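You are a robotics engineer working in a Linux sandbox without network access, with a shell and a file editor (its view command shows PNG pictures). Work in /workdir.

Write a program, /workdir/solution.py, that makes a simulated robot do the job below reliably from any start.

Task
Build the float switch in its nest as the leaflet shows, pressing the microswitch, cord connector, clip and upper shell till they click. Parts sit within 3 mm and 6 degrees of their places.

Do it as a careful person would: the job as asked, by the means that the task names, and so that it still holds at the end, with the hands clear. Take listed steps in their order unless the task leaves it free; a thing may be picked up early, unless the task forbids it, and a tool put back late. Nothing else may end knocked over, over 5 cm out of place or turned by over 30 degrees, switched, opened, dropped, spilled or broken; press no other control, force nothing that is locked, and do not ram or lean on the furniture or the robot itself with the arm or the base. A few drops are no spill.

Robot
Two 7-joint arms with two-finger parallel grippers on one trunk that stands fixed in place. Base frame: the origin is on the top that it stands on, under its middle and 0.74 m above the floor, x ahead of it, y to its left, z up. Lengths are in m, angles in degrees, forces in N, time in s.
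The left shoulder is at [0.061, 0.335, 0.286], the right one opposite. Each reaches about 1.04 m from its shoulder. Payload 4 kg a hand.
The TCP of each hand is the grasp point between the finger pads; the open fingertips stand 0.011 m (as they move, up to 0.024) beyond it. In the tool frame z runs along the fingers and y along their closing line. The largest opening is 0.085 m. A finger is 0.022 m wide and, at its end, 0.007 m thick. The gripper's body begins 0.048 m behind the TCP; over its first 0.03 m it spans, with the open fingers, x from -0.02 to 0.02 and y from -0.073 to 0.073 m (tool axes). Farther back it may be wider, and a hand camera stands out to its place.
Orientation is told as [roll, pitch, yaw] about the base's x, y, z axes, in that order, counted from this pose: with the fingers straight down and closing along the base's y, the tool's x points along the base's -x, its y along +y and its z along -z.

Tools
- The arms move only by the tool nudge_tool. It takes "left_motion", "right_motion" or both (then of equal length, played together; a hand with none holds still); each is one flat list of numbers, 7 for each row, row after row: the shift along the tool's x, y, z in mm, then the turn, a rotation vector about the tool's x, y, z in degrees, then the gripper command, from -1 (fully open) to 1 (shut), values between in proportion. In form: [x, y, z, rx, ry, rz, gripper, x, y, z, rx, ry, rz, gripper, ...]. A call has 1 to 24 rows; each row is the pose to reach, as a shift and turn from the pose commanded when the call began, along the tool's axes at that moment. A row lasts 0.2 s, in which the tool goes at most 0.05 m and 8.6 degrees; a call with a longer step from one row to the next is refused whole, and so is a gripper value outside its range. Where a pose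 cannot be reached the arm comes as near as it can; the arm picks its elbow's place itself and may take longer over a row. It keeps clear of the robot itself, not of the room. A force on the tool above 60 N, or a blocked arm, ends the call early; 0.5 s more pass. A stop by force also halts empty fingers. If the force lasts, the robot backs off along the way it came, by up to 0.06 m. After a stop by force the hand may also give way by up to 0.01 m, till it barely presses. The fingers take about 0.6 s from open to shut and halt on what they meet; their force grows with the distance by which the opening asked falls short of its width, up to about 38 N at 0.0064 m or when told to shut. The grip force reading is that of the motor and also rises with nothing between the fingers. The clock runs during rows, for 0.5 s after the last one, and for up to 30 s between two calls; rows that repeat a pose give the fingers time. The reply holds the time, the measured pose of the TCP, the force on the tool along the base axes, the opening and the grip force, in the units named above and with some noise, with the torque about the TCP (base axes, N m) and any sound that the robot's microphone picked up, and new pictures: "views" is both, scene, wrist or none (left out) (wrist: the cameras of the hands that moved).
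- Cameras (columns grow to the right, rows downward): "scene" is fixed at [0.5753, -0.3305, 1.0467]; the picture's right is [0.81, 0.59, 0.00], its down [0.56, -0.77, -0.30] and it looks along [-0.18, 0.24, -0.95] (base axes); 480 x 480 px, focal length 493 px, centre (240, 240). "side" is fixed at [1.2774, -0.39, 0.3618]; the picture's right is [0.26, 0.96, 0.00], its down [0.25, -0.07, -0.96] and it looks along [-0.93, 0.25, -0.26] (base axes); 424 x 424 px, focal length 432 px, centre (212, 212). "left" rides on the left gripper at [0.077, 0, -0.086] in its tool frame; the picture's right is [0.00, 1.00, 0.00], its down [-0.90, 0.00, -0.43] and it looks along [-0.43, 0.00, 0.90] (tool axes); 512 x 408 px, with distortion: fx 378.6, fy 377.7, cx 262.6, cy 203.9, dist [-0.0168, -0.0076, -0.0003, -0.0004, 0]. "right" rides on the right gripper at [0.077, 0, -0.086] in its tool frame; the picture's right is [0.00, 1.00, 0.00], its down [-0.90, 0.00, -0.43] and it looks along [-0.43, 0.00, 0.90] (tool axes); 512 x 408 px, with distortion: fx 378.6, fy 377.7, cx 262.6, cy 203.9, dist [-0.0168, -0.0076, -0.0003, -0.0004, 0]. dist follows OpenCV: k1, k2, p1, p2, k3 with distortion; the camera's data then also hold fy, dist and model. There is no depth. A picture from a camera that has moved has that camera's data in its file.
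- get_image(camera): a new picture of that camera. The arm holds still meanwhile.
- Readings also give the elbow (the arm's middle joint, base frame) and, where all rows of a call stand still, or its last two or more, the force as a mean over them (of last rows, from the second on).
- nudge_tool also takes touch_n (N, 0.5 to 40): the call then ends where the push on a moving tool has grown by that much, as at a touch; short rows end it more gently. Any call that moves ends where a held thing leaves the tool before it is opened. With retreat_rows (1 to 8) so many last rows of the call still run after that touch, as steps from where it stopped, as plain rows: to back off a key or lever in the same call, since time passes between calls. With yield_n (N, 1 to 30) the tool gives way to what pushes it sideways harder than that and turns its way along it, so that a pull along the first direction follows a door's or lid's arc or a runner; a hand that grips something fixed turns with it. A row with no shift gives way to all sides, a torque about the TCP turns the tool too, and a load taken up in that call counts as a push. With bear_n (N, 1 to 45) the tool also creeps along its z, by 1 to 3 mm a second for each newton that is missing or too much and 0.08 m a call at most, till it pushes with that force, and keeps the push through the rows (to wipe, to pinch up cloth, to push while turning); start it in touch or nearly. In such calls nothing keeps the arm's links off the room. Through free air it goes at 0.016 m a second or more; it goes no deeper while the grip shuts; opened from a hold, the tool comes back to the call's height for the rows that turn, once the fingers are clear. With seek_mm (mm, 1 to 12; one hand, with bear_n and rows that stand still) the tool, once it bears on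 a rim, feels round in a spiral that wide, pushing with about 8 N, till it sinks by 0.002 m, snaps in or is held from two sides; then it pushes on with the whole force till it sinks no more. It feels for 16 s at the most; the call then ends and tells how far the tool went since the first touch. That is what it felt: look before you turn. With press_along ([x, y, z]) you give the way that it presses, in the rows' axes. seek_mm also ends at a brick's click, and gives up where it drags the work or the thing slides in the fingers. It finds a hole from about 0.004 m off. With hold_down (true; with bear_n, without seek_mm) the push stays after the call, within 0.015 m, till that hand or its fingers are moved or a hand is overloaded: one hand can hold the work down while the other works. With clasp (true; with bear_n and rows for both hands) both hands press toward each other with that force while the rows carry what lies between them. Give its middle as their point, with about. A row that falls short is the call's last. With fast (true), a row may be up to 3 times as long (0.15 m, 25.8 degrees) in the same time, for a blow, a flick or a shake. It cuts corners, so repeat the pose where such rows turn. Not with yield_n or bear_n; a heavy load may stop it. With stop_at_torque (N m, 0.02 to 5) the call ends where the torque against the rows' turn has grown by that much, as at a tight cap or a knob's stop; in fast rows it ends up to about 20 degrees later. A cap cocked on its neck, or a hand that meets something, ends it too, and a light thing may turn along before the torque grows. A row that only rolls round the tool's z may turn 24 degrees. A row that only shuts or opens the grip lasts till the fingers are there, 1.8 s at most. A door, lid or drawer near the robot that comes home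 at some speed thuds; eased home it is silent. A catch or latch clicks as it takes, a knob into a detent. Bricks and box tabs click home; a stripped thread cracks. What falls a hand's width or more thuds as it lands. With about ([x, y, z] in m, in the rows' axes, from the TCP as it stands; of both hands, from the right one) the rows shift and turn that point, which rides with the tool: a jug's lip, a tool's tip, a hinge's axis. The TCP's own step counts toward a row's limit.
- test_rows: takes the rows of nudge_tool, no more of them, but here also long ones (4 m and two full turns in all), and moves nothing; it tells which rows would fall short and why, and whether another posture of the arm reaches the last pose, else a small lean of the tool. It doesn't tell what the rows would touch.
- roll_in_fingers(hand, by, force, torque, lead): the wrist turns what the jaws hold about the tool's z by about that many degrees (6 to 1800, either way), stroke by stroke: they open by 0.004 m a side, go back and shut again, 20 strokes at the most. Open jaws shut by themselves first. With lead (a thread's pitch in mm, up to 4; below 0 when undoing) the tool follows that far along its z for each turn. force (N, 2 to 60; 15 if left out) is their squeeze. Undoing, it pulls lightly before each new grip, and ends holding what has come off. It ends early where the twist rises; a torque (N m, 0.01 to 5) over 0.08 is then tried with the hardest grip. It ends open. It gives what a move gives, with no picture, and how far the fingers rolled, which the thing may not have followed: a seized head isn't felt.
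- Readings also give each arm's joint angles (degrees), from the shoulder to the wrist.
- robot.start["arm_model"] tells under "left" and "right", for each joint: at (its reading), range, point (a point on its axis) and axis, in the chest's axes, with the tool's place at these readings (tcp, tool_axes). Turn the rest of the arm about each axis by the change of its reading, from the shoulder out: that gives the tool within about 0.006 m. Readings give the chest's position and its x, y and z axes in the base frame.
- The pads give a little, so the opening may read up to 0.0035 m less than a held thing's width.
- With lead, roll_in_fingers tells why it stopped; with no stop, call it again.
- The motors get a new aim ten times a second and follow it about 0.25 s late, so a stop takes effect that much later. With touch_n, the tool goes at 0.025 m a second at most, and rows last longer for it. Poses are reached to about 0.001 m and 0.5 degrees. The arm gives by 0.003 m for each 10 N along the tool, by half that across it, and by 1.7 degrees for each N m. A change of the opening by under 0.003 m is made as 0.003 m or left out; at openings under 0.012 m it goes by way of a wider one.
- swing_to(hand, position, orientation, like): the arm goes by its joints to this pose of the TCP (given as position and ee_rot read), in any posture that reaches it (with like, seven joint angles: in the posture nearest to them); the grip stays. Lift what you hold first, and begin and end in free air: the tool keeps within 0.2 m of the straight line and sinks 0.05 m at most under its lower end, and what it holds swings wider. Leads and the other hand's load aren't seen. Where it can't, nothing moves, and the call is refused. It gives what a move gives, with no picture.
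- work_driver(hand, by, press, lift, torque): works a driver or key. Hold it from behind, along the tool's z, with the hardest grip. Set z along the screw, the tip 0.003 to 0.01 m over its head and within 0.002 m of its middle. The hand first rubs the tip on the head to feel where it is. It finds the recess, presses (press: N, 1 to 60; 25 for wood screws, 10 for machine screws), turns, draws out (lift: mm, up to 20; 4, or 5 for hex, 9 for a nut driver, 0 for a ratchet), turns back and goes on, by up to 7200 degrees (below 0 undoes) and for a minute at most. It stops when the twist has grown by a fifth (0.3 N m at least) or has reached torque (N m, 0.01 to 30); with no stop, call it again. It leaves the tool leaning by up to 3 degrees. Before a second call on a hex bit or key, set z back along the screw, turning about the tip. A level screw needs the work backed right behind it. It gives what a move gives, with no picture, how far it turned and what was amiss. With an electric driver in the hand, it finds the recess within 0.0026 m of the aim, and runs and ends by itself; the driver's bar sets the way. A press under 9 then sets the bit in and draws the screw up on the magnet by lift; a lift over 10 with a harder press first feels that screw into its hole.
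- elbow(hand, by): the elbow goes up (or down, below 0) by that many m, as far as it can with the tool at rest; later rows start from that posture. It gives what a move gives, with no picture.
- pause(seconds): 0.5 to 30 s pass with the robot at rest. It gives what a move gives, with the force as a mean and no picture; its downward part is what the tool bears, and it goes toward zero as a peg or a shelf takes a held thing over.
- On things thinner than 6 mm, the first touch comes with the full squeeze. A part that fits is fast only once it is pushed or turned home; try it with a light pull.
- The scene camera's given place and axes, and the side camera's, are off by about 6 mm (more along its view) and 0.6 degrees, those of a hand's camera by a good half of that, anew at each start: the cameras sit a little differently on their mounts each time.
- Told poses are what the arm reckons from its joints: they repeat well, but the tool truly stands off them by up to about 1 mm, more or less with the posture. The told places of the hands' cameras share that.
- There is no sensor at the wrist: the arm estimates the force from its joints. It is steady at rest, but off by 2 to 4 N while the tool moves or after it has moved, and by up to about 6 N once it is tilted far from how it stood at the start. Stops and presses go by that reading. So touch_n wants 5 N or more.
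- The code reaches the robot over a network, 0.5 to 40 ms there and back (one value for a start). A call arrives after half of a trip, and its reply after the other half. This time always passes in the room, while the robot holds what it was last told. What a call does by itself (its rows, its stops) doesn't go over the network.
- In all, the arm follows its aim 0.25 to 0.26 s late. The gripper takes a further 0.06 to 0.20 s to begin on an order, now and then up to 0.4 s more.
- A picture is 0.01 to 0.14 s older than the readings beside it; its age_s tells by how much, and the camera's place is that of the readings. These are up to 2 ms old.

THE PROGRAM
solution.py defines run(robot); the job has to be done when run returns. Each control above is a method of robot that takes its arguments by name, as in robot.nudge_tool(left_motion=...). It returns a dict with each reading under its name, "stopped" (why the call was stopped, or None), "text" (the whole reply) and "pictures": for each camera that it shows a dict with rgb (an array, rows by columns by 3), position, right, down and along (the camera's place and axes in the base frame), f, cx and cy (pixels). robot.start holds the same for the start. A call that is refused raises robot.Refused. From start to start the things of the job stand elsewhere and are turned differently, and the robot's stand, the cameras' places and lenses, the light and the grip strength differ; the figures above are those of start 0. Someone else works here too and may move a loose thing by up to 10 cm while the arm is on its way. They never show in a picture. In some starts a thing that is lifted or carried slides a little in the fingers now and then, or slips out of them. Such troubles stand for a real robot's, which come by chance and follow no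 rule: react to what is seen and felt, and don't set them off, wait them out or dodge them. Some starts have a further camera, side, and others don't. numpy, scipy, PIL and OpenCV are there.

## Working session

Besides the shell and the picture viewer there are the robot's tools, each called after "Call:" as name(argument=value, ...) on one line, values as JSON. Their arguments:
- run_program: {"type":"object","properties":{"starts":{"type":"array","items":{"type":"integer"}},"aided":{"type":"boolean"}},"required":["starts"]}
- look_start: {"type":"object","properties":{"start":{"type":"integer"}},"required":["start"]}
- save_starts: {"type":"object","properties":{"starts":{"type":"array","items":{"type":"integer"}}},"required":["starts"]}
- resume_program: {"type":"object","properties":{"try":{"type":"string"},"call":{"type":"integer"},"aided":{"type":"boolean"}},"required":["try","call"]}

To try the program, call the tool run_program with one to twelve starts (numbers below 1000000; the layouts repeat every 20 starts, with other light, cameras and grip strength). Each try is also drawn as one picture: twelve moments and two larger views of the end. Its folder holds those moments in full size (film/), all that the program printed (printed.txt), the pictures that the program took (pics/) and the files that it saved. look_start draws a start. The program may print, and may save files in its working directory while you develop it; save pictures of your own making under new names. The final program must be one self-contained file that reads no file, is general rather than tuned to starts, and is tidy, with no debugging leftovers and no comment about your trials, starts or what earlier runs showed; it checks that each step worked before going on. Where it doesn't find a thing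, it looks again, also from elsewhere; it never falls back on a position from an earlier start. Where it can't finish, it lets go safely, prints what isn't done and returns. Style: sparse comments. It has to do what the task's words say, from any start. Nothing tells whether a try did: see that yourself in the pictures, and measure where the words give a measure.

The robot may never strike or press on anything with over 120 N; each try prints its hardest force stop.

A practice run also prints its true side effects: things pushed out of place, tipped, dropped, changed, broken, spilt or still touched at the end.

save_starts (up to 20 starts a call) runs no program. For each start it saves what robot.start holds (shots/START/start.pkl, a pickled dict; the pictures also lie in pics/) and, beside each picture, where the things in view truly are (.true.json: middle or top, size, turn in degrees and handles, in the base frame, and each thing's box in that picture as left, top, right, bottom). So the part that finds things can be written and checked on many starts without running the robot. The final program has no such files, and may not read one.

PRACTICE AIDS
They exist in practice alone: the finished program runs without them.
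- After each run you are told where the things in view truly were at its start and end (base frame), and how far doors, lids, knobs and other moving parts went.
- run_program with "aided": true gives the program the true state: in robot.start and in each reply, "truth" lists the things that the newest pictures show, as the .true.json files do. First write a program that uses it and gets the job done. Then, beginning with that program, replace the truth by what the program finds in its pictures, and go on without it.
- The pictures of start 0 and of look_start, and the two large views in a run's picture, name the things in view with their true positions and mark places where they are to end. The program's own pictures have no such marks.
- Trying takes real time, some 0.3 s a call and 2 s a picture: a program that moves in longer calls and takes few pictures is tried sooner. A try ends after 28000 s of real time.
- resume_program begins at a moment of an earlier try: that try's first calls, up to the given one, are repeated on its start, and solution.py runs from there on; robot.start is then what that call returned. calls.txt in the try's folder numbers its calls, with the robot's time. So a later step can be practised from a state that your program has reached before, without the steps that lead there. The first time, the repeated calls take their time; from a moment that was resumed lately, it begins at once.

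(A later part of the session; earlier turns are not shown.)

```bash
cd /workdir; cat src/50_cell.py
```

```text
# ---------------------------------------------------------------- the bench and what is on it

NEST = Model(nest_solids())
BOLTS = Model([loft([level(circle(x, y, 5, 6), z) for z in (7, 12)]) for x in (-71, 81) for y in (-41, 41)])
SEAT = shift(z=0.008)
SHEET = Model([box(-215, 215, -3, 300, -1, 0)])
SHEET_SLOPE = 63.2
AHEAD = shift(0.35, -0.15)
LOOKOUTS = ((0, 0), (0.22, 0.08), (-0.22, 0.08), (0.2, -0.2), (-0.2, -0.2), (0, 0.1), (0, -0.15))


def on_bench(pose):
    return lean(pose) < 1.5 and pose[2, 3] < 0.003


class Relief:
    """How high some triangles stand over each millimetre of the bench, with a margin round them."""
    CORNER, SIZE = np.array([-0.5, -1.0]), 1700

    def __init__(self, faces):
        heights, tops = np.zeros((self.SIZE, self.SIZE), np.float32), faces[..., 2].max(1)
        for k in np.argsort(tops):
            cv2.fillConvexPoly(heights, self.cells(faces[k]), float(tops[k]))
        self.heights = cv2.dilate(heights, cv2.getStructuringElement(cv2.MORPH_ELLIPSE, (5, 5)))

    def cells(self, pts):
        return np.clip(np.round((pts[:, :2] - self.CORNER) / MM), 0, self.SIZE - 1).astype(np.int32)

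    def under(self, pts):
        column, row = self.cells(pts).T
        return self.heights[row, column]

    def room(self, pts):
        """The least height of some points over it."""
        return (pts[:, 2] - self.under(pts)).min()


class Cell:
    """The robot, and where the nest, the leaflet and the parts were last seen."""

    def __init__(self, robot):
        self.robot, self.last, self.clicks = robot, robot.start, 0
        self.arms = [Arm(self, 'right'), Arm(self, 'left')]
        self.parts, self.built = leaflet_parts(), []
        self.nest = self.leaflet = self.scene_fix = self.charts = None

    def call(self, name, **arguments):
        self.last = getattr(self.robot, name)(**arguments)
        trace(self, name, arguments)  # dbg
        self.clicks += sum(line.count('snap') + line.count('click')
                           for line in self.last['text'].splitlines() if line.startswith('heard'))
        return self.last

    def room_gap(self, spheres):
        """Least distance of spheres from the leaflet and the wall behind it."""
        z, radius = spheres[:, 2], spheres[:, 3]
        if self.leaflet is None:
            return (z - radius - 0.24).min()
        across, depth, _ = apply(inv(self.leaflet), spheres[:, :3]).T
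        slope = math.radians(SHEET_SLOPE)
        sheet = np.max([z * math.cos(slope) - depth * math.sin(slope), z - 0.27, np.abs(across) - 0.22], axis=0)
        back = self.nest[:2, 1] * np.sign(self.nest[:2, 1] @ self.leaflet[:2, 1])
        wall = max(self.leaflet[:2, 3] @ back + 0.2, *(arm.chain.foot @ back + 0.11 for arm in self.arms))
        return (np.minimum(sheet, wall - spheres[:, :2] @ back) - radius).min()

    def relief(self, leave):
        """The nest and all parts but one."""
        faces = [NEST.faces(self.nest), BOLTS.faces(self.nest)]
        for part in self.parts:
            if part is not leave and part.pose is not None:
                faces.append(part.model.faces(part.pose))
            elif part is not leave and part.spot is not None:
                drum = loft([level(circle(0, 0, 0.7 * part.radius / MM), z) for z in (0, part.model.high[2] / MM)])
                faces.append(Model([drum]).faces(shift(*part.spot)))
        return Relief(np.vstack(faces))

    def top(self):
        """The height of what is built."""
        return max([NEST.high[2]] + [part.pose[2, 3] + part.model.high[2] for part in self.built])

    def headroom(self):
        """The height at which the fingers and their load pass over everything."""
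        return max(self.top(), 0.029) + 0.025 + 0.025 * any(part.astray for part in self.parts)

    def body(self, viewer=None):
        """Spheres over the robot, but for the arm that holds the camera."""
        spheres = [MAST[:-1]]
        for arm in self.arms:
            spheres += arm.chain.spheres(arm.joints, arm.width)[:1 if arm is viewer else 3]
        return np.vstack(spheres)

    def covers(self, leave=None):
        """The faces of the nest and of what is built in it."""
        return [NEST.faces(self.nest)] + [part.model.faces(part.pose) for part in self.built if part is not leave]

    def chart(self, view):
        fixed = [] if self.leaflet is None else [SHEET.faces(self.leaflet @ turn(x=SHEET_SLOPE)), *self.covers()]
        return Chart(view, self.body(view.arm) if view.body is None else view.body, fixed)

    def reach(self, arm, poses, opening):
        """A posture for the first of some poses, its cost, and where the other arm is to rest."""
        other = arm.other
        rests = ([other.joints] if other.pose[2, 3] > 0.5 else []) + other.rests()
        for k, rest in enumerate(rests):
            if other.clearance(rest, others=arm.rests()[0]) > 0.01:
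                q, cost = arm.posture(poses, opening, others=rest)
                if q is not None:
                    return q, cost + 0.3 * k, rest
                if cost is None:
                    break
        return None, math.inf, None

    def bring(self, arm, q, rest):
        if np.abs(arm.other.joints - rest)[:6].max() > 2:
            if arm.other.clearance(rest) < 0.01:
                arm.park()
            arm.other.go(rest)
        arm.go(q)
        if not arm.calibrated:
            arm.calibrate()

    def look_at(self, spot, height=0.07, after=None):
        """A hand camera's picture of a place, by the arm that gets there most easily; after a view, from another side."""
        options = []
        for arm in [after.arm] if after else self.arms:
            out = unit(np.r_[spot[:2] - arm.chain.foot, 0])
            for extra, back, tilt in ((0, 0, 0), (0, 0.04, 8), (0.03, 0.07, 20), (0.06, -0.06, -15), (0.08, 0.12, 32)):
                tip = shift(*spot * [1, 1, 0] - back * out + (height + extra) * UP)
                lean_out = twist(np.r_[0, 0, 0, math.radians(tilt) * np.cross(out, UP)])
                found = []
                for yaw in heading(arm.pose @ DOWN) + (np.arange(90, 271, 45) if after else np.arange(0, 360, 45)):
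                    T = tip @ lean_out @ turn(z=yaw) @ DOWN @ shift(0.4 * (height - 0.07), 0, -0.02)
                    q, cost, rest = self.reach(arm, [T], 0.07)
                    if q is not None:
                        travel = np.abs(q - arm.joints).max() / 90 + 0.5 * (arm.other.pose[2, 3] < 0.5)
                        found.append((cost + travel + abs(tilt) / 4, arm, q, rest))
                options += found
                if found:
                    break
        if not options:
            raise Trouble('no hand camera can get there')
        _, arm, q, rest = min(options, key=lambda option: option[0])
        self.bring(arm, q, rest)
        if arm.width < 0.02:
            arm.open(0.06)
        return arm.look()

    def overviews(self):
        """Pictures of the bench: the scene camera's, then a hand camera's from high over one place after another."""
        for arm in self.arms:
            arm.park()
        view = View(self.robot.get_image(camera='scene')['pictures']['scene'])
        view.told, view.body = self.scene_fix @ view.told, self.body()
        yield view
        for x, y in LOOKOUTS:
            try:
                view = self.look_at(apply(AHEAD if self.nest is None else self.nest, (x, y, 0)), 0.3)
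            except Trouble:
                continue
            view.body = self.body(view.arm)
            yield view

    def survey(self):
        """Finds the nest, the leaflet and the parts."""
        for arm in self.arms:
            if arm.pose[2, 3] < 0.35:
                arm.rise(0.36 - arm.pose[2, 3], pace=0.03)
        self.nest = self.leaflet = None
        self.scene_fix, views = np.eye(4), []
        for view in self.overviews():
            views.append(view)
            chart = self.chart(view)
            if self.nest is None:
                rough, score = chart.nest()
                note('nest', pose_text(rough), score)  # dbg
                if score < 0.62:
                    continue
                self.nest, by_scene = rough, view.arm is None
            leaflet, score = chart.leaflet(self.nest)
            note('leaflet', pose_text(leaflet), score)  # dbg
            if score > 0.5:
                self.leaflet = leaflet
                if self.measure_nest():
                    break
                self.nest = self.leaflet = None
        else:
            raise Trouble('the nest and the leaflet are not to be seen')
        if by_scene:
            self.scene_fix = shift(*(self.nest - rough)[:2, 3])
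            views[0].told = self.scene_fix @ views[0].told
        if view.arm is None:
            self.leaflet = self.scene_fix @ self.leaflet
        self.charts = [self.chart(view) for view in views]
        for part in self.parts:
            spots = sorted((spot for chart in self.charts for spot in chart.spots(part)), key=lambda spot: spot[0])
            part.spot = next((spot for misfit, spot in spots if misfit < 2), None)
            note('spot', part.name, part.spot, [round(m, 1) for m, _ in spots[:3]])  # dbg

    def measure_nest(self):
        """Takes a close look at the nest; tells whether it is there."""
        view, found = self.look_at(self.nest[:3, 3], 0.1), []
        for way in (0, 180):
            T = search(view, NEST, [self.nest @ turn(z=way + a) for a in range(-6, 7, 2)], 0.03)
            found.append(refine(view, NEST, T, 0.015, (4, 4, 1, 0.1, 0.1, 2), yaws=range(-4, 5, 2)))
        self.nest, share = best_of(found)
        note('nest', pose_text(self.nest), share, [round(s, 2) for _, s in found])  # dbg
        return share > 0.45

    def home(self, part):
        """Where a part belongs, going by the built part that it sits in."""
        shell, cage, home = self.parts[0], self.parts[3], self.nest @ SEAT @ part.place
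        base = cage if part.name in ('striker', 'steel ball', 'clip') else shell
        return home if part is base else upright(base.pose @ inv(base.place) @ part.place, home[2, 3])

    def in_place(self, part, pose):
        """Whether a pose is a part's place, or just above it."""
        off = min((inv(self.home(part)) @ pose @ turn(z=a) for a in part.turns), key=lambda T: abs(heading(T)))
        square = part.round or np.linalg.norm(rotvec(off)) < 4.5
        return square and np.linalg.norm(off[:2, 3]) < 0.0024 and -0.002 < off[2, 3] < 0.0035

    def update(self, view):
        """Measures the nest again, and the shell and the cage, which have some play."""
        load = view.arm.load
        hand = [load.part.model.faces(view.tool @ load.pose)] if load else []
        sigma, others = (1.5, 1.5, 0.7, 0.05, 0.05, 0.5), self.covers()[1:] + hand
        nest, share = best_of([fit([view], NEST, self.nest, sigma, others=others),
                               refine(view, NEST, self.nest, 0.006, sigma, others, yaws=(-1, 0, 1))])
        text = 'nest moved %s %.2f' % (pose_text(inv(self.nest) @ nest), share)  # dbg
        moved = upright(nest, nest[2, 3]) @ inv(self.nest) if share > 0.4 else np.eye(4)
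        self.nest = moved @ self.nest
        for part in self.built:
            part.pose = moved @ part.pose
        for k, part in enumerate(self.built):
            if part.name in ('lower shell', 'ball cage'):
                T, share = fit([view], part.model, part.pose, (0.7, 0.7, 0.1, 0.05, 0.05, 0.7),
                               others=self.covers(part) + hand, spreads=(2, 1.5, 1, 0.8))
                text += ' / %s %s %.2f' % (part.name, pose_text(inv(self.home(part)) @ T), share)  # dbg
                if share > 0.42:
                    moved = upright(T, part.pose[2, 3]) @ inv(part.pose)
                    for later in self.built[k:]:
                        later.pose = moved @ later.pose
        note(text)  # dbg

    def track(self, view, part, reach):
        """Measures a part again that should be where it was."""
        T, share = refine(view, part.model, part.pose, reach, FLAT if on_bench(part.pose) else (2, 2, 0.7, 1, 1, 3))
        note('track', pose_text(T), share)  # dbg
        if share < 0.7 * part.least:
            part.astray |= part.misses > 0
            part.misses += 1
            raise Trouble(f'the {part.name} is no longer there')
        part.pose = frame(part.pose[:3, :3], T[:3, 3]) if part.round else T

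    def recognise(self, view, chart, part, spot):
        """The pose of a part that stands on the bench within 2 cm of a spot, or None."""
        yaws = [0] if part.round else range(0, 360 // len(part.turns), 8)
        found = []
        for _, T in ranked(matches(view, part.model, [shift(*spot[:2]) @ turn(z=yaw) for yaw in yaws], 0.02)):
            if len(found) < 4 and all(abs(wrap(heading(T) - heading(tried))) > 20 for tried, _ in found):
                found.append(refine(view, part.model, T, 0.006, FLAT, yaws=(0, -4, 4)))
        T, share = best_of(found)
        misfit = chart.mismatch(part, apply(T, part.model.middle))
        note('recognise', part.name, share, pose_text(T), 'colour', misfit)  # dbg
        return None if share < part.least or misfit > 9 else shift(*T[:3, 3]) if part.round else T

    def places(self, part):
        """Where to look for a part: where it was, then wherever a fresh overview shows something like it."""
        if part.spot is not None:
            yield part.spot
        for limit in (2.5, 6):
            for view in self.overviews():
                yield from [spot for misfit, spot in self.chart(view).spots(part)[:3] if misfit < limit]
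            part.astray = True
            yield self.nest[:3, 3]

    def find(self, part):
        """Measures where a part lies, and the parts that stand close by."""
        part.pose = None
        for spot in self.places(part):
            view = self.look_at(spot, 0.1 if part.astray else 0.07)
            chart = self.chart(view)
            if part.astray:
                poses = [self.recognise_astray(view, part)]
            else:
                poses = (self.recognise(view, chart, part, s) for s in [s for _, s in chart.spots(part)[:2]] + [spot])
            part.pose = next((T for T in poses if T is not None), None)
            if part.pose is not None:
                part.spot = apply(part.pose, part.model.middle) * [1, 1, 0]
                for other in self.parts:
                    if other is not part and other not in self.built:
                        self.notice(view, chart, other, part)
                return
        raise Trouble(f'the {part.name} is nowhere to be seen')

    def notice(self, view, chart, other, part):
        for misfit, spot in chart.spots(other)[:1]:
            if misfit < 3 and part.radius < np.linalg.norm(spot - part.spot) < part.radius + other.radius + 0.04:
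                T = self.recognise(view, chart, other, spot)
                if T is not None and np.linalg.norm(T[:3, 3] - part.spot) > part.radius:
                    other.pose, other.spot = T, T[:3, 3]

    def guesses(self, view, chart, part, relief):
        """Ways in which a part may lie on the bench or the nest, going by one picture; the likeliest first."""
        over_nest = apply(self.nest, [(x * MM, y * MM, 0) for x in range(-75, 90, 40) for y in (-40, 0, 40)])
        over_nest[:, 2] = 0.7 * relief.under(over_nest)
        spots = [spot for _, spot in chart.spots(part)[:3]] + list(over_nest[view.inside(view.project(over_nest), 20)])
        hits = [hit for spot in spots for hit in matches(view, part.model, [shift(*spot) @ T for T in part.lies()], 0.025)]
        note('guesses', part.name, [round(s, 2) for s, _ in ranked(hits)[:8]])  # dbg
        return part.distinct(ranked(hit for hit in hits if hit[0] > 1.5), 16, 25)

    def judge(self, views, bench, part, T, trust):
        """A pose with its score and with the share of its edges that two views show, each times the trust in it."""
        middle = apply(T, part.model.middle)
        score, share = agreement(views, part.model, T, self.covers())
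        misfit = part.mismatch(surface_colour(views[0], part.model, T, self.covers()) - bench)
        if any(other is not part and other.spot is not None and np.linalg.norm((middle - other.spot)[:2]) < other.radius + 0.004
               for other in self.parts):
            trust *= 0.7
        note('   judge', 'score', score, 'share', share, 'colour', misfit, trust, (middle / MM).round(1), 'yaw', heading(T), 'lean', lean(T)) if VERBOSE else 0  # dbg
        trust *= misfit < 25 and apply(T, part.model.vertices)[:, 2].min() > -0.004
        return T, score * trust, share * trust

    def recognise_astray(self, view, part):
        """The pose of a part that may lie anyhow, from a picture and a second one from another side; or None."""
        chart, model, relief = self.chart(view), part.model, self.relief(part)
        known = [(NEST, self.nest)] + [(other.model, other.pose) for other in self.built]
        sifted = [sift(view, part, chart.bench, known)]
        guesses = self.guesses(sifted[0], chart, part, relief)
        if not guesses:
            return None
        views, found = [view, self.look_at(apply(guesses[0], model.middle), 0.1, after=view)], [(None, 0, 0)]
        for T in guesses:
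            ray = apply(T, model.middle) - view.pose[:3, 3]
            T = shift(*-ray * apply(T, model.vertices)[:, 2].min() / ray[2]) @ T
            if not relief.under(apply(T, [model.middle]))[0]:
                T, _ = refine(view, model, T, 0.003, FLAT, self.covers(), yaws=(0, -4, 4))
                T, _ = fit(views, model, T, FLAT, shift(*T[:3, 3]), self.covers())
                found.append(self.judge(views, chart.bench, part, T, 1.0))
        sifted.append(sift(views[1], part, chart.bench, known))
        tried = []
        for middle in (apply(T, model.middle) for T in guesses):
            if best_of(found)[2] < 0.5 and len(tried) < 2 and all(np.linalg.norm(middle - p) > 0.02 for p in tried):
                tried.append(middle)
                for T in tumble(sifted, part, middle):
                    T, _ = fit(views, model, T, (2, 2, 2) + (0.01 if part.round else 5,) * 3,
                               shift(*apply(T, model.middle)), self.covers())
                    propped = relief.under(apply(T, model.vertices)).any()
                    found.append(self.judge(views, chart.bench, part, T, 0.9 if propped else 0.7))
        T, score, share = best_of(found)
        note('astray', part.name, 'score', score, 'share', share, *([] if T is None else [(apply(T, model.middle) / MM).round(1), 'yaw', heading(T), 'lean', lean(T)]), truth_world(part))  # dbg
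        if share < 0.9 * part.least:
            return None
        if part.flip is None:
            return shift(*T[:3, 3]) if part.round else T
        note('print', [print_shows(v, S) for S in (T, T @ part.flip) for v in views])  # dbg
        return max((T, T @ part.flip), key=lambda S: 0.02 * S[2, 2] + part.printed * sum(print_shows(v, S) for v in views))
```

```bash
cd /workdir; cat src/60_build.py
```

```text
# ---------------------------------------------------------------- handling

# The fingers come down a stand's z and close along its y. Lie is how the part is to be set down; None means fitted.
Grip = collections.namedtuple('Grip', 'pose stand width top height limit tilt lie')
Grasp = collections.namedtuple('Grasp', 'cost arm posture rest grip hold opening')
TILTS = sorted(itertools.product(range(-32, 33, 8), range(-18, 19, 6)), key=lambda t: abs(t[0]) + 2.5 * abs(t[1]))
SEATED = 0.003
STEPS = 14


class Load:
    """A part in the fingers, with its pose in the tool."""

    def __init__(self, part, grip, pose):
        self.part, self.width, self.lie, self.pose, self.skew = part, grip.width, grip.lie, pose, np.eye(4)
        self.pads, self.landings = shift(z=tip_reach(grip.width) - 0.004), 0

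    def measure(self, view, guesses, others=()):
        """The pose as a picture alone has it, and the share of the edges found."""
        sigma = (2, 0.3, 2, 0.3, 0.1 if self.part.round else 5, 0.7)
        T, share = best_of(fit([view], self.part.model, view.tool @ T, sigma, view.tool @ self.pads, others) for T in guesses)
        return inv(view.tool) @ T, share

    def follow(self, view, others):
        """Measures it again, with the skew of the first such measurement taken out; tells whether it has slid."""
        model, was = self.part.model, self.skew @ self.pose
        _, kept = fit([view], model, view.tool @ was, (0.1,) * 6, others=others, spreads=(1, 1))
        swung = [view.tool @ self.pads @ turn(y=a) @ inv(self.pads) @ was for a in ([0] if self.part.round else range(-32, 33, 4))]
        guess = search(view, model, swung, 0.008, others, level=False)
        now, share = self.measure(view, [was, inv(view.tool) @ guess], others)
        moved = np.percentile(np.abs(np.r_[0, Edges(view, model, view.tool @ was, 0).moved(view.tool @ now)]), 90)
        note('in hand', pose_text(inv(was) @ now), 'kept', kept, 'free', share, 'px', moved, view.arm.width)  # dbg
        slid = share > max(kept / 0.75, 0.3) and moved > 1.2
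        if slid:
            note('SLID', pose_text(inv(was) @ now), 'kept', kept, 'free', share, 'px', moved, truth_text(view.arm.cell, self.part))  # dbg
            self.pose = inv(self.skew) @ now
        return slid


def stand_in(part, across, up):
    """A frame under a part's middle with y and z along two directions in it, and the part's width and height there."""
    R = frame(np.array([np.cross(across, up), across, up]).T)
    pts = apply(inv(R), part.model.vertices)
    low, high = pts.min(0), pts.max(0)
    return R @ shift(*(low + high)[:2] / 2, low[2]), *(high - low)[1:]


def grips(part, pose):
    """Groups of grips on a part, the best group first."""
    poses = [pose @ turn(z=spin) for spin in (part.turns if part.round else [0])]
    usual, sky = (shift(part.grip_x), part.width, part.model.high[2]), pose[2, :3]
    if on_bench(pose):
        yield [Grip(T, *usual, part.grip_z, part.grip_limit, (0, 0), None) for T in poses]
    if lean(pose) < 35:
        for tilt in TILTS:
            yield [Grip(T, *usual, 0.004, part.grip_limit, tilt, np.eye(4)) for T in poses]
        ways = [] if part.round else [(axis, UP) for axis in np.eye(3)[:2]]
    else:
        axis = np.cross(sky, UP) if lean(pose) < 150 else np.cross(sky, [0, 1, 0] if part.radius < 0.035 else [1, 0, 0])
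        ways = [(unit(axis), sky), (np.cross(unit(axis), sky), sky)]
        stand, width, top = stand_in(part, *ways[0])
        for by in (lean(pose) if lean(pose) < 100 else lean(pose) - 90) - np.array([0, 12, 24]):
            yield [Grip(pose, stand, width, top, 0.001, top / 2, (tilt, 0), inv(stand @ turn(y=by)))
                   for tilt in range(0, 61, 6) if abs(by - tilt) <= 60]
    for tilt in TILTS:
        stands = [stand_in(part, *way) for way in ways]
        yield [Grip(pose, stand, width, top, 0.001, top - 0.003, tilt, inv(stand)) for stand, width, top in stands if width < 0.07]


class Builder:
    """Takes up the parts and fits them, one after the other."""

    def __init__(self, robot):
        self.cell, self.shunned = Cell(robot), []

    def holds(self, grip, relief):
        """The tool's poses in a grip's stand that keep the hand off everything else, with an opening and a cost."""
        reach, stand = tip_reach(grip.width), grip.pose @ grip.stand
        for flip in (0, 180):
            for spare, along in ((0.016, 0), (0.008, 0), (0.008, -0.004), (0.008, 0.004)):
                hold = shift(along, 0, grip.height) @ turn(x=grip.tilt[1], y=grip.tilt[0]) @ turn(z=flip) @ DOWN @ shift(z=-reach)
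                hand = np.vstack([finger_points(grip.width), finger_points(grip.width + spare), HAND_POINTS])
                hold = shift(z=max(0, 0.001 - relief.room(apply(stand @ hold, hand)))) @ hold
                pads = apply(hold, [(x, s * grip.width / 2, reach) for s in SIDES for x in (-0.006, 0.006)])
                if pads[:, 2].reshape(2, 2).min(1).max() <= grip.limit:
                    yield hold, grip.width + spare, 0.5 * (spare < 0.016) + 0.5 * (along != 0)
                    break

    def grasps(self, part, group, relief):
        cell = self.cell
        for grip in group:
            for (hold, opening, cost), arm in itertools.product(self.holds(grip, relief), cell.arms):
                q, strain, rest = cell.reach(arm, self.column(grip.pose @ grip.stand @ hold), opening)
                if q is None:
                    continue
                cost += strain + np.abs(q - arm.joints).max() / 200
                if grip.lie is None:
                    cost += min([end[0] for end in self.deliveries(arm, part, inv(grip.stand @ hold), q)], default=math.inf)
                else:
                    set_down = grip.lie @ grip.stand @ hold
                    tips, hand = (apply(set_down, pts)[:, 2].min() for pts in (finger_points(grip.width), HAND_POINTS))
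                    cost += math.inf if hand < tips + 0.004 else abs(lean(set_down @ DOWN) - lean(hold @ DOWN)) / 30
                if cost < math.inf:
                    yield Grasp(cost, arm, q, rest, grip, hold, opening)

    def deliveries(self, arm, part, held, start):
        """Ways to bring a held part over its place: cost, posture, the other arm's rest and the part's pose in the tool."""
        for held in (held, held @ turn(z=180))[:len(part.turns)]:
            q, cost, rest = self.cell.reach(arm, self.column(self.cell.home(part) @ inv(held)), part.width + 0.01)
            if q is not None:
                yield cost + np.abs(q - start).max() / 200, q, rest, held

    def column(self, T):
        """A pose of the tool with the one above it from which it is approached."""
        return [shift(z=max(self.cell.headroom() + 0.035 - T[2, 3], 0.03)) @ T, T]

    def choose_grasp(self, part):
        """The best grasp; after each miss, the next best."""
        relief = self.cell.relief(part)
        grasps = (grasp for group in grips(part, part.pose)
                  for grasp in sorted(self.grasps(part, group, relief), key=lambda grasp: grasp.cost))
        options = list(itertools.islice(grasps, part.misses + 1))
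        if not options:
            part.lose(part.spot)
            raise Trouble(f'no hand can get at the {part.name}')
        return options[-1]

    def pick(self, part):
        """Lifts a part from where it was found; gives the arm."""
        cell = self.cell
        _, arm, posture, rest, grip, hold, opening = self.choose_grasp(part)
        note('grasp', grip.tilt, grip.lie is None, arm.side, 'width', grip.width, 'lie', None if grip.lie is None else lean(grip.lie))  # dbg
        part.pose = grip.pose
        cell.bring(arm, posture, rest)
        arm.open(opening)
        cell.track(arm.look(), part, 0.006)
        above = grip.top + 0.006 - apply(hold, finger_points(opening))[:, 2].min()
        arm.approach(part.pose @ grip.stand @ shift(z=above) @ hold)
        cell.track(arm.look(), part, 0.003)
        free = arm.play([part.pose @ grip.stand @ hold], 0.002, touch_n=7)
        if free:
            arm.open(0)
        if not free or abs(arm.width - grip.width) > (0.0035 if grip.lie is None else 0.006):
            arm.open(opening)
            part.lose(part.spot)
            part.misses += 1
            raise Trouble(f'the fingers did not close on the {part.name}')
        view = arm.look()
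        middle = grip.stand @ shift(z=grip.top / 2)
        centred = inv(view.tool) @ part.pose @ middle
        centred[1, 3] = 0
        sigma = (1, 0.5, 0.2, 0.5 + abs(grip.tilt[1]) / 2, 0.5, 0.1 if part.round else 3)
        T, share = fit([view], part.model, view.tool @ centred @ inv(middle), sigma, view.tool @ centred, cell.covers())
        load = arm.load = Load(part, grip._replace(width=arm.width), inv(view.tool) @ T)
        load.skew = load.measure(view, [load.pose], cell.covers())[0] @ inv(load.pose)
        note('gripped', pose_text(T), share, 'width', arm.width, 'in hand', pose_text(grip.stand @ hold @ load.pose))  # dbg
        part.pose = part.spot = None
        arm.rise_clear()
        part.astray = False
        self.watch(arm)
        return arm

    def watch(self, arm):
        """Looks at the held part; tells whether it has slid."""
        return arm.load.follow(arm.look(), self.cell.covers())

    def free_places(self, part, relief):
        """Spots of clear bench round the nest."""
        cell = self.cell
        for chart in cell.charts:
            odd, seen = chart.band(chart.odd, 0, part.radius + 0.02)
            for spot in chart.pts[::12, ::12][((odd[..., 0] < 0.01) & (seen > 0.98))[::12, ::12]] * [1, 1, 0]:
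                around = level(np.vstack([circle(*spot[:2], r) for r in np.linspace(0.01, part.radius + 0.025, 5)]), 0)
                if (np.linalg.norm(spot - cell.nest[:3, 3]) < 0.3 and not relief.under(around).any()
                        and all(np.linalg.norm(spot - bad) > 0.06 for bad in self.shunned)):
                    yield spot

    def resting_place(self, arm):
        """A pose on the bench from which the held part can be taken well, and the way there."""
        cell, load, part = self.cell, arm.load, arm.load.part
        relief, lie = cell.relief(part), np.eye(4) if load.lie is None else load.lie
        lie = shift(z=-apply(lie, part.model.vertices)[:, 2].min()) @ lie
        spots = sorted(self.free_places(part, relief),
                       key=lambda p: np.linalg.norm(p - arm.pose[:3, 3]) + np.linalg.norm(p - cell.nest[:3, 3]) / 2)
        for limit, spot, yaw in itertools.product((1.5, 4, math.inf), spots[:120], (0, 180, 90, 270)):
            pose = shift(*spot) @ turn(z=heading(cell.nest) + yaw) @ lie
            q, cost, rest = cell.reach(arm, self.column(pose @ inv(load.pose)), load.width + 0.01)
            if cost < limit and relief.room(apply(pose @ inv(load.pose), HAND_POINTS)) > 0:
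                if limit > 4 or any(g.cost + cost < limit + 1 for g in self.grasps(part, next(grips(part, pose)), relief)):
                    return pose, q, rest
        raise Trouble(f'no room for the {part.name}')

    def set_down(self, arm):
        """Puts the held part on the bench."""
        cell, load, part = self.cell, arm.load, arm.load.part
        pose, q, rest = self.resting_place(arm)
        note('set down at', pose_text(pose))  # dbg
        spot = apply(pose, part.model.middle) * [1, 1, 0]
        cell.bring(arm, q, rest)
        self.watch(arm)
        self.shunned.append(spot)
        load.landings += 1
        tips = max(0, -apply(pose @ inv(load.pose), finger_points(load.width))[:, 2].min())
        arm.approach(shift(z=tips + 0.012) @ pose @ inv(load.pose))
        self.watch(arm)
        arm.feel(*(shift(z=z) @ pose @ inv(load.pose) for z in (tips + 0.006, -0.002)))
        early = (arm.pose @ load.pose - pose)[2, 3] > tips + 0.005
        if early and load.landings < 2:
            raise Trouble(f'something lies under the {part.name}')
        self.shunned.pop()
        arm.open(load.width + 0.012)
        part.spot, part.astray = spot, early or load.lie is not None

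    def proud(self, part, pose):
        """How far the highest corner of a part's foot stands above its place."""
        (x0, y0, _), (x1, y1, _) = part.model.low, part.model.high
        return apply(pose, level(oblong(x0, x1, y0, y1) * 0.9, 0))[:, 2].max() - self.cell.home(part)[2, 3]

    def insert(self, arm):
        """Lowers the held part into its place and lets go of it there."""
        cell, load, part = self.cell, arm.load, arm.load.part
        options = list(self.deliveries(arm, part, load.pose, arm.joints))
        if not options:
            raise Trouble(f'the {part.name} is held the wrong way for the nest')
        _, q, rest, load.pose = min(options, key=lambda option: option[0])
        cell.bring(arm, q, rest)
        above = cell.top() + 0.003 - cell.home(part)[2, 3]
        depth = 0.0075 if part.round else -0.002 if part.press is None else -0.0005
        for dx, dy in ((0, 0), (0, 0), (-0.7, 0), (0.7, 0), (0, 0.7), (0, -0.7)):
            for look in range(4):
                view = arm.look()
                slid = load.follow(view, cell.covers())
                cell.update(view)
                goal = cell.home(part) @ shift(dx * MM, dy * MM)
                note('hover error', pose_text(inv(goal) @ view.tool @ load.pose))  # dbg
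                arm.approach(goal @ shift(part.entry, 0, above) @ inv(load.pose))
                if look and not slid:
                    break
            way, clicks = [(part.entry, 0.005), (0, 0.0025)] * bool(part.entry) + [(0, depth)], cell.clicks
            arm.feel(*(goal @ shift(x, 0, z) @ inv(load.pose) for x, z in way))
            self.watch(arm)
            proud = self.proud(part, arm.pose @ load.pose)
            note('down', pose_text(inv(goal) @ arm.pose @ load.pose), arm.read('contact_force'), 'proud', proud / MM)  # dbg
            part.loose &= cell.clicks == clicks
            if proud < SEATED + max(depth, 0) or cell.clicks > clicks:
                break
            arm.rise(above - proud + 0.005)
        else:
            part.misses += 1
            raise Trouble(f'the {part.name} does not go in')
        arm.open(load.width + 0.007)
        part.pose = cell.home(part)
        cell.built.append(part)
        arm.rise(0.035)
        self.inspect(arm, part)

    def sits(self, view, part):
        cell = self.cell
        cell.update(view)
        T, share = fit([view], part.model, part.pose, (1.5, 1.5, 1.5, 2, 2, 2), others=cell.covers(part))
        note('built', part.name, pose_text(inv(cell.home(part)) @ T), share, truth_text(cell, part))  # dbg
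        return share > (0.3 if part.round else 0.42) and cell.in_place(part, T)

    def inspect(self, arm, part):
        """Checks that a part sits in its place, if need be from a second side."""
        cell, view = self.cell, arm.look()
        if not self.sits(view, part) and not self.sits(cell.look_at(part.pose[:3, 3], cell.top() + 0.04, after=view), part):
            cell.built.remove(part)
            part.lose(part.pose[:3, 3])
            raise Trouble(f'the {part.name} does not sit in its place')

    def press(self, arm, part):
        """Pushes a part down with the shut fingertips, harder and harder, till it clicks."""
        cell, clicks = self.cell, self.cell.clicks
        arm.open(0)
        tool = upright(arm.pose @ DOWN) @ DOWN
        tool[:3, 3] = apply(part.pose, part.press) + tip_reach(0) * UP
        # The arm gives outward under load. The slant cancels that and keeps the loose parts from being jerked about.
        way = -UP - 0.35 * unit(np.r_[tool[:2, 3] - arm.chain.foot, 0]) - 0.1 * cell.nest[:3, 0]
        arm.approach(shift(*-0.007 * way) @ tool)
        idle = arm.read('contact_force')[2]
        try:
            arm.feel(shift(*0.004 * way) @ tool)
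            note('press touch', pose_text(inv(tool) @ arm.pose), arm.read('contact_force'))  # dbg
            for depth in np.arange(0.01, 0.05, 0.003):
                if cell.clicks > clicks or arm.read('contact_force')[2] - idle > 50:
                    break
                arm.play([shift(*depth * way) @ tool], 0.003)
                note('push', depth, arm.read('contact_force'), pose_text(inv(tool) @ arm.pose))  # dbg
            arm.play([shift(*-0.004 * way) @ tool], 0.005)
        finally:
            part.loose = cell.clicks == clicks
        arm.rise(0.03)
        arm.open(0.06)
        if part.loose:
            self.inspect(arm, part)
            cell.built.remove(part)
            part.spot, part.astray = part.pose[:3, 3] * [1, 1, 0], True
            note('TROUBLE no click', part.name)  # dbg
            self.set_down(self.pick(part))
        else:
            self.sits(arm.look(), part)  # dbg

    def step(self, part):
        """Takes a part one step toward being fitted, from whatever state things are in."""
        cell = self.cell
        holder = next((arm for arm in cell.arms if arm.load), None)
        if holder:
            self.set_down(holder)
        elif part in cell.built:
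            view = cell.look_at(part.pose[:3, 3], cell.top() + 0.04)
            self.inspect(view.arm, part)
            self.press(view.arm, part)
        else:
            cell.find(part)
            if cell.in_place(part, part.pose):
                part.pose, part.astray = cell.home(part), False
                cell.built.append(part)
                return
            arm = self.pick(part)
            if arm.load.lie is not None:
                return self.set_down(arm)
            self.insert(arm)
            if part.loose:
                self.press(arm, part)

    def undone(self):
        return [part for part in self.cell.parts if part.loose or part not in self.cell.built]

    def attempt(self, action, *arguments):
        try:
            action(*arguments)
            return True
        except (Trouble, self.cell.robot.Refused) as trouble:
            note('TROUBLE', trouble, self.cell.last['time'], len(self.cell.robot.log))  # dbg
            print(f'Trouble: {trouble}')
            return False

    def let_go(self, arm):
        """Lowers what the hand holds till it touches, and opens."""
        arm.feel(shift(z=0.01 - arm.pose[2, 3]) @ arm.aim)
        arm.open(arm.load.width + 0.012)

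    def withdraw(self):
        for arm in self.cell.arms:
            if arm.load and not self.attempt(self.set_down, arm) and arm.load:
                self.attempt(self.let_go, arm)
        for arm in sorted(self.cell.arms, key=lambda arm: arm.pose[2, 3]):
            self.attempt(arm.park)

    def run(self):
        steps = collections.Counter()
        if self.attempt(self.cell.survey) or self.attempt(self.cell.survey):
            while self.undone() and steps[part := self.undone()[0]] < STEPS:
                note('=====', part.name, self.cell.last['time'], len(self.cell.robot.log))  # dbg
                steps[part] += 1
                self.attempt(self.step, part)
        self.withdraw()
        if self.undone():
            print('Not done:', ', '.join(part.name for part in self.undone()))
        else:
            print('The float switch is built.')
            note('ALL DONE')  # dbg


def run(robot):
    Builder(robot).run()
```

```bash
cd /workdir; cat tools/dbg.py tools/cases.py tools/x_drop.py tools/rep.py tools/ed.py tools/build.py
```

```text
import pickle, time as _time
np.set_printoptions(precision=4, suppress=True, linewidth=170)
def note(*a):
    line = ' '.join(str(round(float(x), 3) if isinstance(x, (float, np.floating)) else x) for x in a)
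    with open('notes.txt', 'a') as f: f.write(line + '\n')
    if line.startswith(('TROUBLE no click', 'END')): print(line[:110], flush=True)
def pose_text(T):
    return '(%.1f %.1f %.1f | %.1f %.1f %.1f)' % (*T[:3, 3] * 1000, *Rotation.from_matrix(T[:3, :3]).as_euler('xyz', degrees=True))
_TRUTH = {}
VERBOSE = False
def truth_text(cell, p):
    t = _TRUTH.get(p.name.replace('clip', 'cage clip'))
    if not t: return ''
    c = apply(inv(cell.nest @ SEAT), t['centre']) * 1000
    return 'TRUE c(%.1f %.1f %.1f) yaw %.0f tilt %s z %s' % (*c, wrap(t['yaw'] - heading(cell.nest)), t['tilt'], t['foot_top_z'])
def truth_world(p):
    t = _TRUTH.get(p.name.replace('clip', 'cage clip'))
    return '' if not t else 'TRUE c(%.1f %.1f %.1f) yaw %s tilt %s z %s' % (*np.multiply(t['centre'], 1000), t['yaw'], t['tilt'], t['foot_top_z'])
_KEYS = ('hardest press', 'stops so far', 'time', 'left_', 'right_', 'left joints', 'right joints', 'chest', 'picture', 'truth')
def trace(cell, name, a):
    extra = [l for l in cell.last['text'].split('\n') if l and not l.startswith(_KEYS)]
    if extra: note('   [%s t=%.1f]' % (name, cell.last['time']), ' / '.join(extra)[:400])
_run = run
_CASES = []
_astray = Cell.recognise_astray
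def _spy_astray(cell, view, part):
    case = dict(part=part.name, first=len(cell.robot.log) - 1, nest=cell.nest, leaflet=cell.leaflet, side=view.arm.side,
                parts={p.name: (p.pose, p.spot) for p in cell.parts}, built=[p.name for p in cell.built], mount=view.arm.mount)
    t0 = _time.process_time()
    T = _astray(cell, view, part)
    case.update(second=len(cell.robot.log) - 1, found=T, truth=_TRUTH.get(part.name.replace('clip', 'cage clip')))
    note('astray took', _time.process_time() - t0, 'views', case['first'], case['second'])
    _CASES.append(case)
    return T
Cell.recognise_astray = _spy_astray
REPLAY = None
class _Spy:
    def __init__(s, robot):
        s.r = robot; s.start = robot.start; s.Refused = robot.Refused; s.log = []; s.old = []
        if REPLAY:
            import glob
            s.start, old = pickle.load(open(glob.glob('/workdir/runs/' + REPLAY[0])[0] + '/log.pkl', 'rb'))
            s.old = old[:REPLAY[1]]
    def __getattr__(s, k):
        def f(**a):
            if len(s.log) < len(s.old):
                k0, a0, o = s.old[len(s.log)]
                if k0 != k: raise SystemExit('replay diverged at %d: %s / %s' % (len(s.log), k0, k))
                if len(s.log) == len(s.old) - 1: note('>>>>> LIVE')
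            else:
                o = getattr(s.r, k)(**a)
            for t in o.get('truth', []) or []: _TRUTH[t['name']] = t
            s.log.append((k, a, o))
            return o
        return f
def run(robot):
    spy = _Spy(robot); t0 = _time.time()
    try:
        _run(spy)
    finally:
        note('END sim time', max([o.get('time', 0) for _, _, o in spy.log] + [0]), 'calls', len(spy.log), 'real', round(_time.time() - t0))
        pickle.dump(_CASES, open('cases.pkl', 'wb'))
        pickle.dump((dict(spy.start), spy.log), open('log.pkl', 'wb'))
exec(open('/workdir/tools/off.py').read())
import multiprocessing as mp, io, contextlib
VERBOSE='v' in sys.argv
def one(job):
    run,k=job; d=rundir(run); start,log=pickle.load(open(d+'/log.pkl','rb')); c=pickle.load(open(d+'/cases.pkl','rb'))[k]
    b,cell,part,v1,v2=setup(start,log,c); buf=io.StringIO(); t0=time.time()
    global note
    lines=[]
    def note(*a):
        if VERBOSE or a[0]=='astray' or (a[0]=='print' and part.printed): lines.append('        '+' '.join(str(round(float(x),2) if isinstance(x,(float,np.floating)) else np.round(x,2) if isinstance(x,list) else x) for x in a))
    T=cell.recognise_astray(v1,part); t=c['truth']
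    if T is None: res='None'
    else:
        e=(apply(T,part.model.middle)-t['centre'])*1000
        res='%s err %s lean %.0f/%d yaw %.0f/%.0f'%('OK ' if np.linalg.norm(e)<6.5 else 'BAD',e.round(1),lean(T),t['tilt'],heading(T),t['yaw'])
    vis=bool(v1.inside(v1.project(np.array([t['centre']]))[0],10))
    ims=[draw(v,[(part.model,T if T is not None else shift(*t['centre']))],half=45,scale=3) if vis or T is not None else np.zeros((9,9,3),np.uint8) for v in (v1,v2)] if 'pic' in sys.argv else []
    for im in ims: cv2.putText(im,'%s:%d'%(run,k),(3,14),0,0.5,(0,255,255),1)
    return '%s:%d %s %s z%.0f %s %.0fs%s'%(run,k,part.name,'visible' if vis else 'absent',t['centre'][2]*1000,res,time.time()-t0,'' if c['second']>c['first'] else ' (no 2nd)')+('\n'+'\n'.join(lines) if 'q' not in sys.argv and lines else ''),ims
jobs=[]
for a in sys.argv[1:]:
    if not a[0].isdigit(): continue
    if ':' in a: jobs+=[(a.split(':')[0],int(k)) for k in a.split(':')[1].split(',')]
    else:
        for d in sorted(glob.glob('/workdir/runs/%s*'%a)): jobs+=[(d.split('/')[-1],k) for k in range(len(pickle.load(open(d+'/cases.pkl','rb'))))]
cv2.setNumThreads(1)
with mp.Pool(os.cpu_count()) as p: R=p.map(one,jobs,1)
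for r,_ in R: print(r)
if 'pic' in sys.argv: sheet([i for _,ims in R for i in ims],n=6,size=220)

_pick = Builder.pick
_DROPS = collections.Counter()
MODE, TIMES, WHICH = 'bench', 1, None
def _dropping_pick(self, part):
    arm = _pick(self, part)
    if arm.load.lie is not None or _DROPS[part.name] >= TIMES or (WHICH and part.name not in WHICH):
        return arm
    _DROPS[part.name] += 1
    rng = np.random.default_rng(int(abs(arm.pose[:2, 3].sum()) * 1e6))
    cell, load = self.cell, arm.load
    if MODE == 'nest':
        _, q, rest, load.pose = min(self.deliveries(arm, part, load.pose, arm.joints), key=lambda o: o[0])
        cell.bring(arm, q, rest)
        back = shift(*rng.uniform(-1, 1, 2) * (0.025, 0.025)) @ arm.aim
        tilt = turn(0, rng.uniform(-10, 10), rng.uniform(-20, 20))
    else:
        back = arm.aim
        big = 0.3 if 'shell' in part.name or part.round else 1
        tilt = turn(big * rng.uniform(-35, 35), big * rng.uniform(-50, 50), 0)
    arm.play([back @ tilt], 0.02)
    arm.open(load.width + 0.012)
    arm.play([back], 0.02)
    arm.open(0)
    part.lose(apply(arm.pose, (0, 0, 0.02)))
    raise Trouble(f'TEST DROP of the {part.name}')
Builder.pick = _dropping_pick
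import sys,glob,re
# rep.py first last : one block per run with the unusual lines
a=int(sys.argv[1]); b=int(sys.argv[2]) if len(sys.argv)>2 else a
for d in sorted(glob.glob('/workdir/runs/*')):
    n=int(d.split('/')[-1].split('_')[0])
    if not a<=n<=b: continue
    try: L=open(d+'/notes.txt').read().splitlines()+[l for l in open(d+'/printed.txt').read().splitlines() if not l.startswith(('TROUBLE','ALL','END'))]
    except Exception: continue
    if '>>>>> LIVE' in L: L=L[L.index('>>>>> LIVE'):]
    snaps=sum('heard: snap' in l for l in L)
    print('##',d.split('/')[-1],'DONE' if any('ALL DONE' in l for l in L) else 'NOT DONE','snaps',snaps,[l for l in L if l.startswith('END')][-1:] )
    part=''; last=''; k=0
    for l in L:
        if re.search(r'\] (hardest press.*|stops so far: \d+)$',l) and 'stopped' not in l: continue
        if l.startswith('====='): part=l[6:].rsplit(' ',2)[0]
        odd=l.startswith(('TROUBLE','SLID','Traceback','set down','NOTE','astray ','   rivals')) or 'Error' in l or (l.startswith('   [') and 'as much as was asked' not in l and 'heard: snap' not in l)
        m=re.search(r'proud (\S+)',l)
        if m and float(m[1])>(8.6 if 'ball' in part and 'steel' in part else 2.3): odd=True
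        if l.startswith('grasp') and not l.startswith('grasp (0, 0) True'): odd=True
        if 'astray took' in l: odd=False
        if odd and k<int(sys.argv[3]) if len(sys.argv)>3 else odd and k<25: print('   ',part,':',l.strip()[:170]); k+=1
def sub(path, old, new, n=1):
    path='/workdir/src/'+path if '/' not in path else path
    s=open(path).read()
    assert s.count(old)==n, (path, old, s.count(old))
    open(path,'w').write(s.replace(old,new))
import glob,sys,re
src=''.join(open(f).read() for f in sorted(glob.glob('/workdir/src/*.py')))
if 'final' in sys.argv:
    src=''.join(l for l in src.splitlines(True) if not l.rstrip().endswith('# dbg'))
else:
    src+=open('/workdir/tools/dbg.py').read()
    for f in sys.argv[1:]: src+=open(f).read()
compile(src,'solution.py','exec')
open('/workdir/solution.py','w').write(src); print(len(src.splitlines()),'lines')
```

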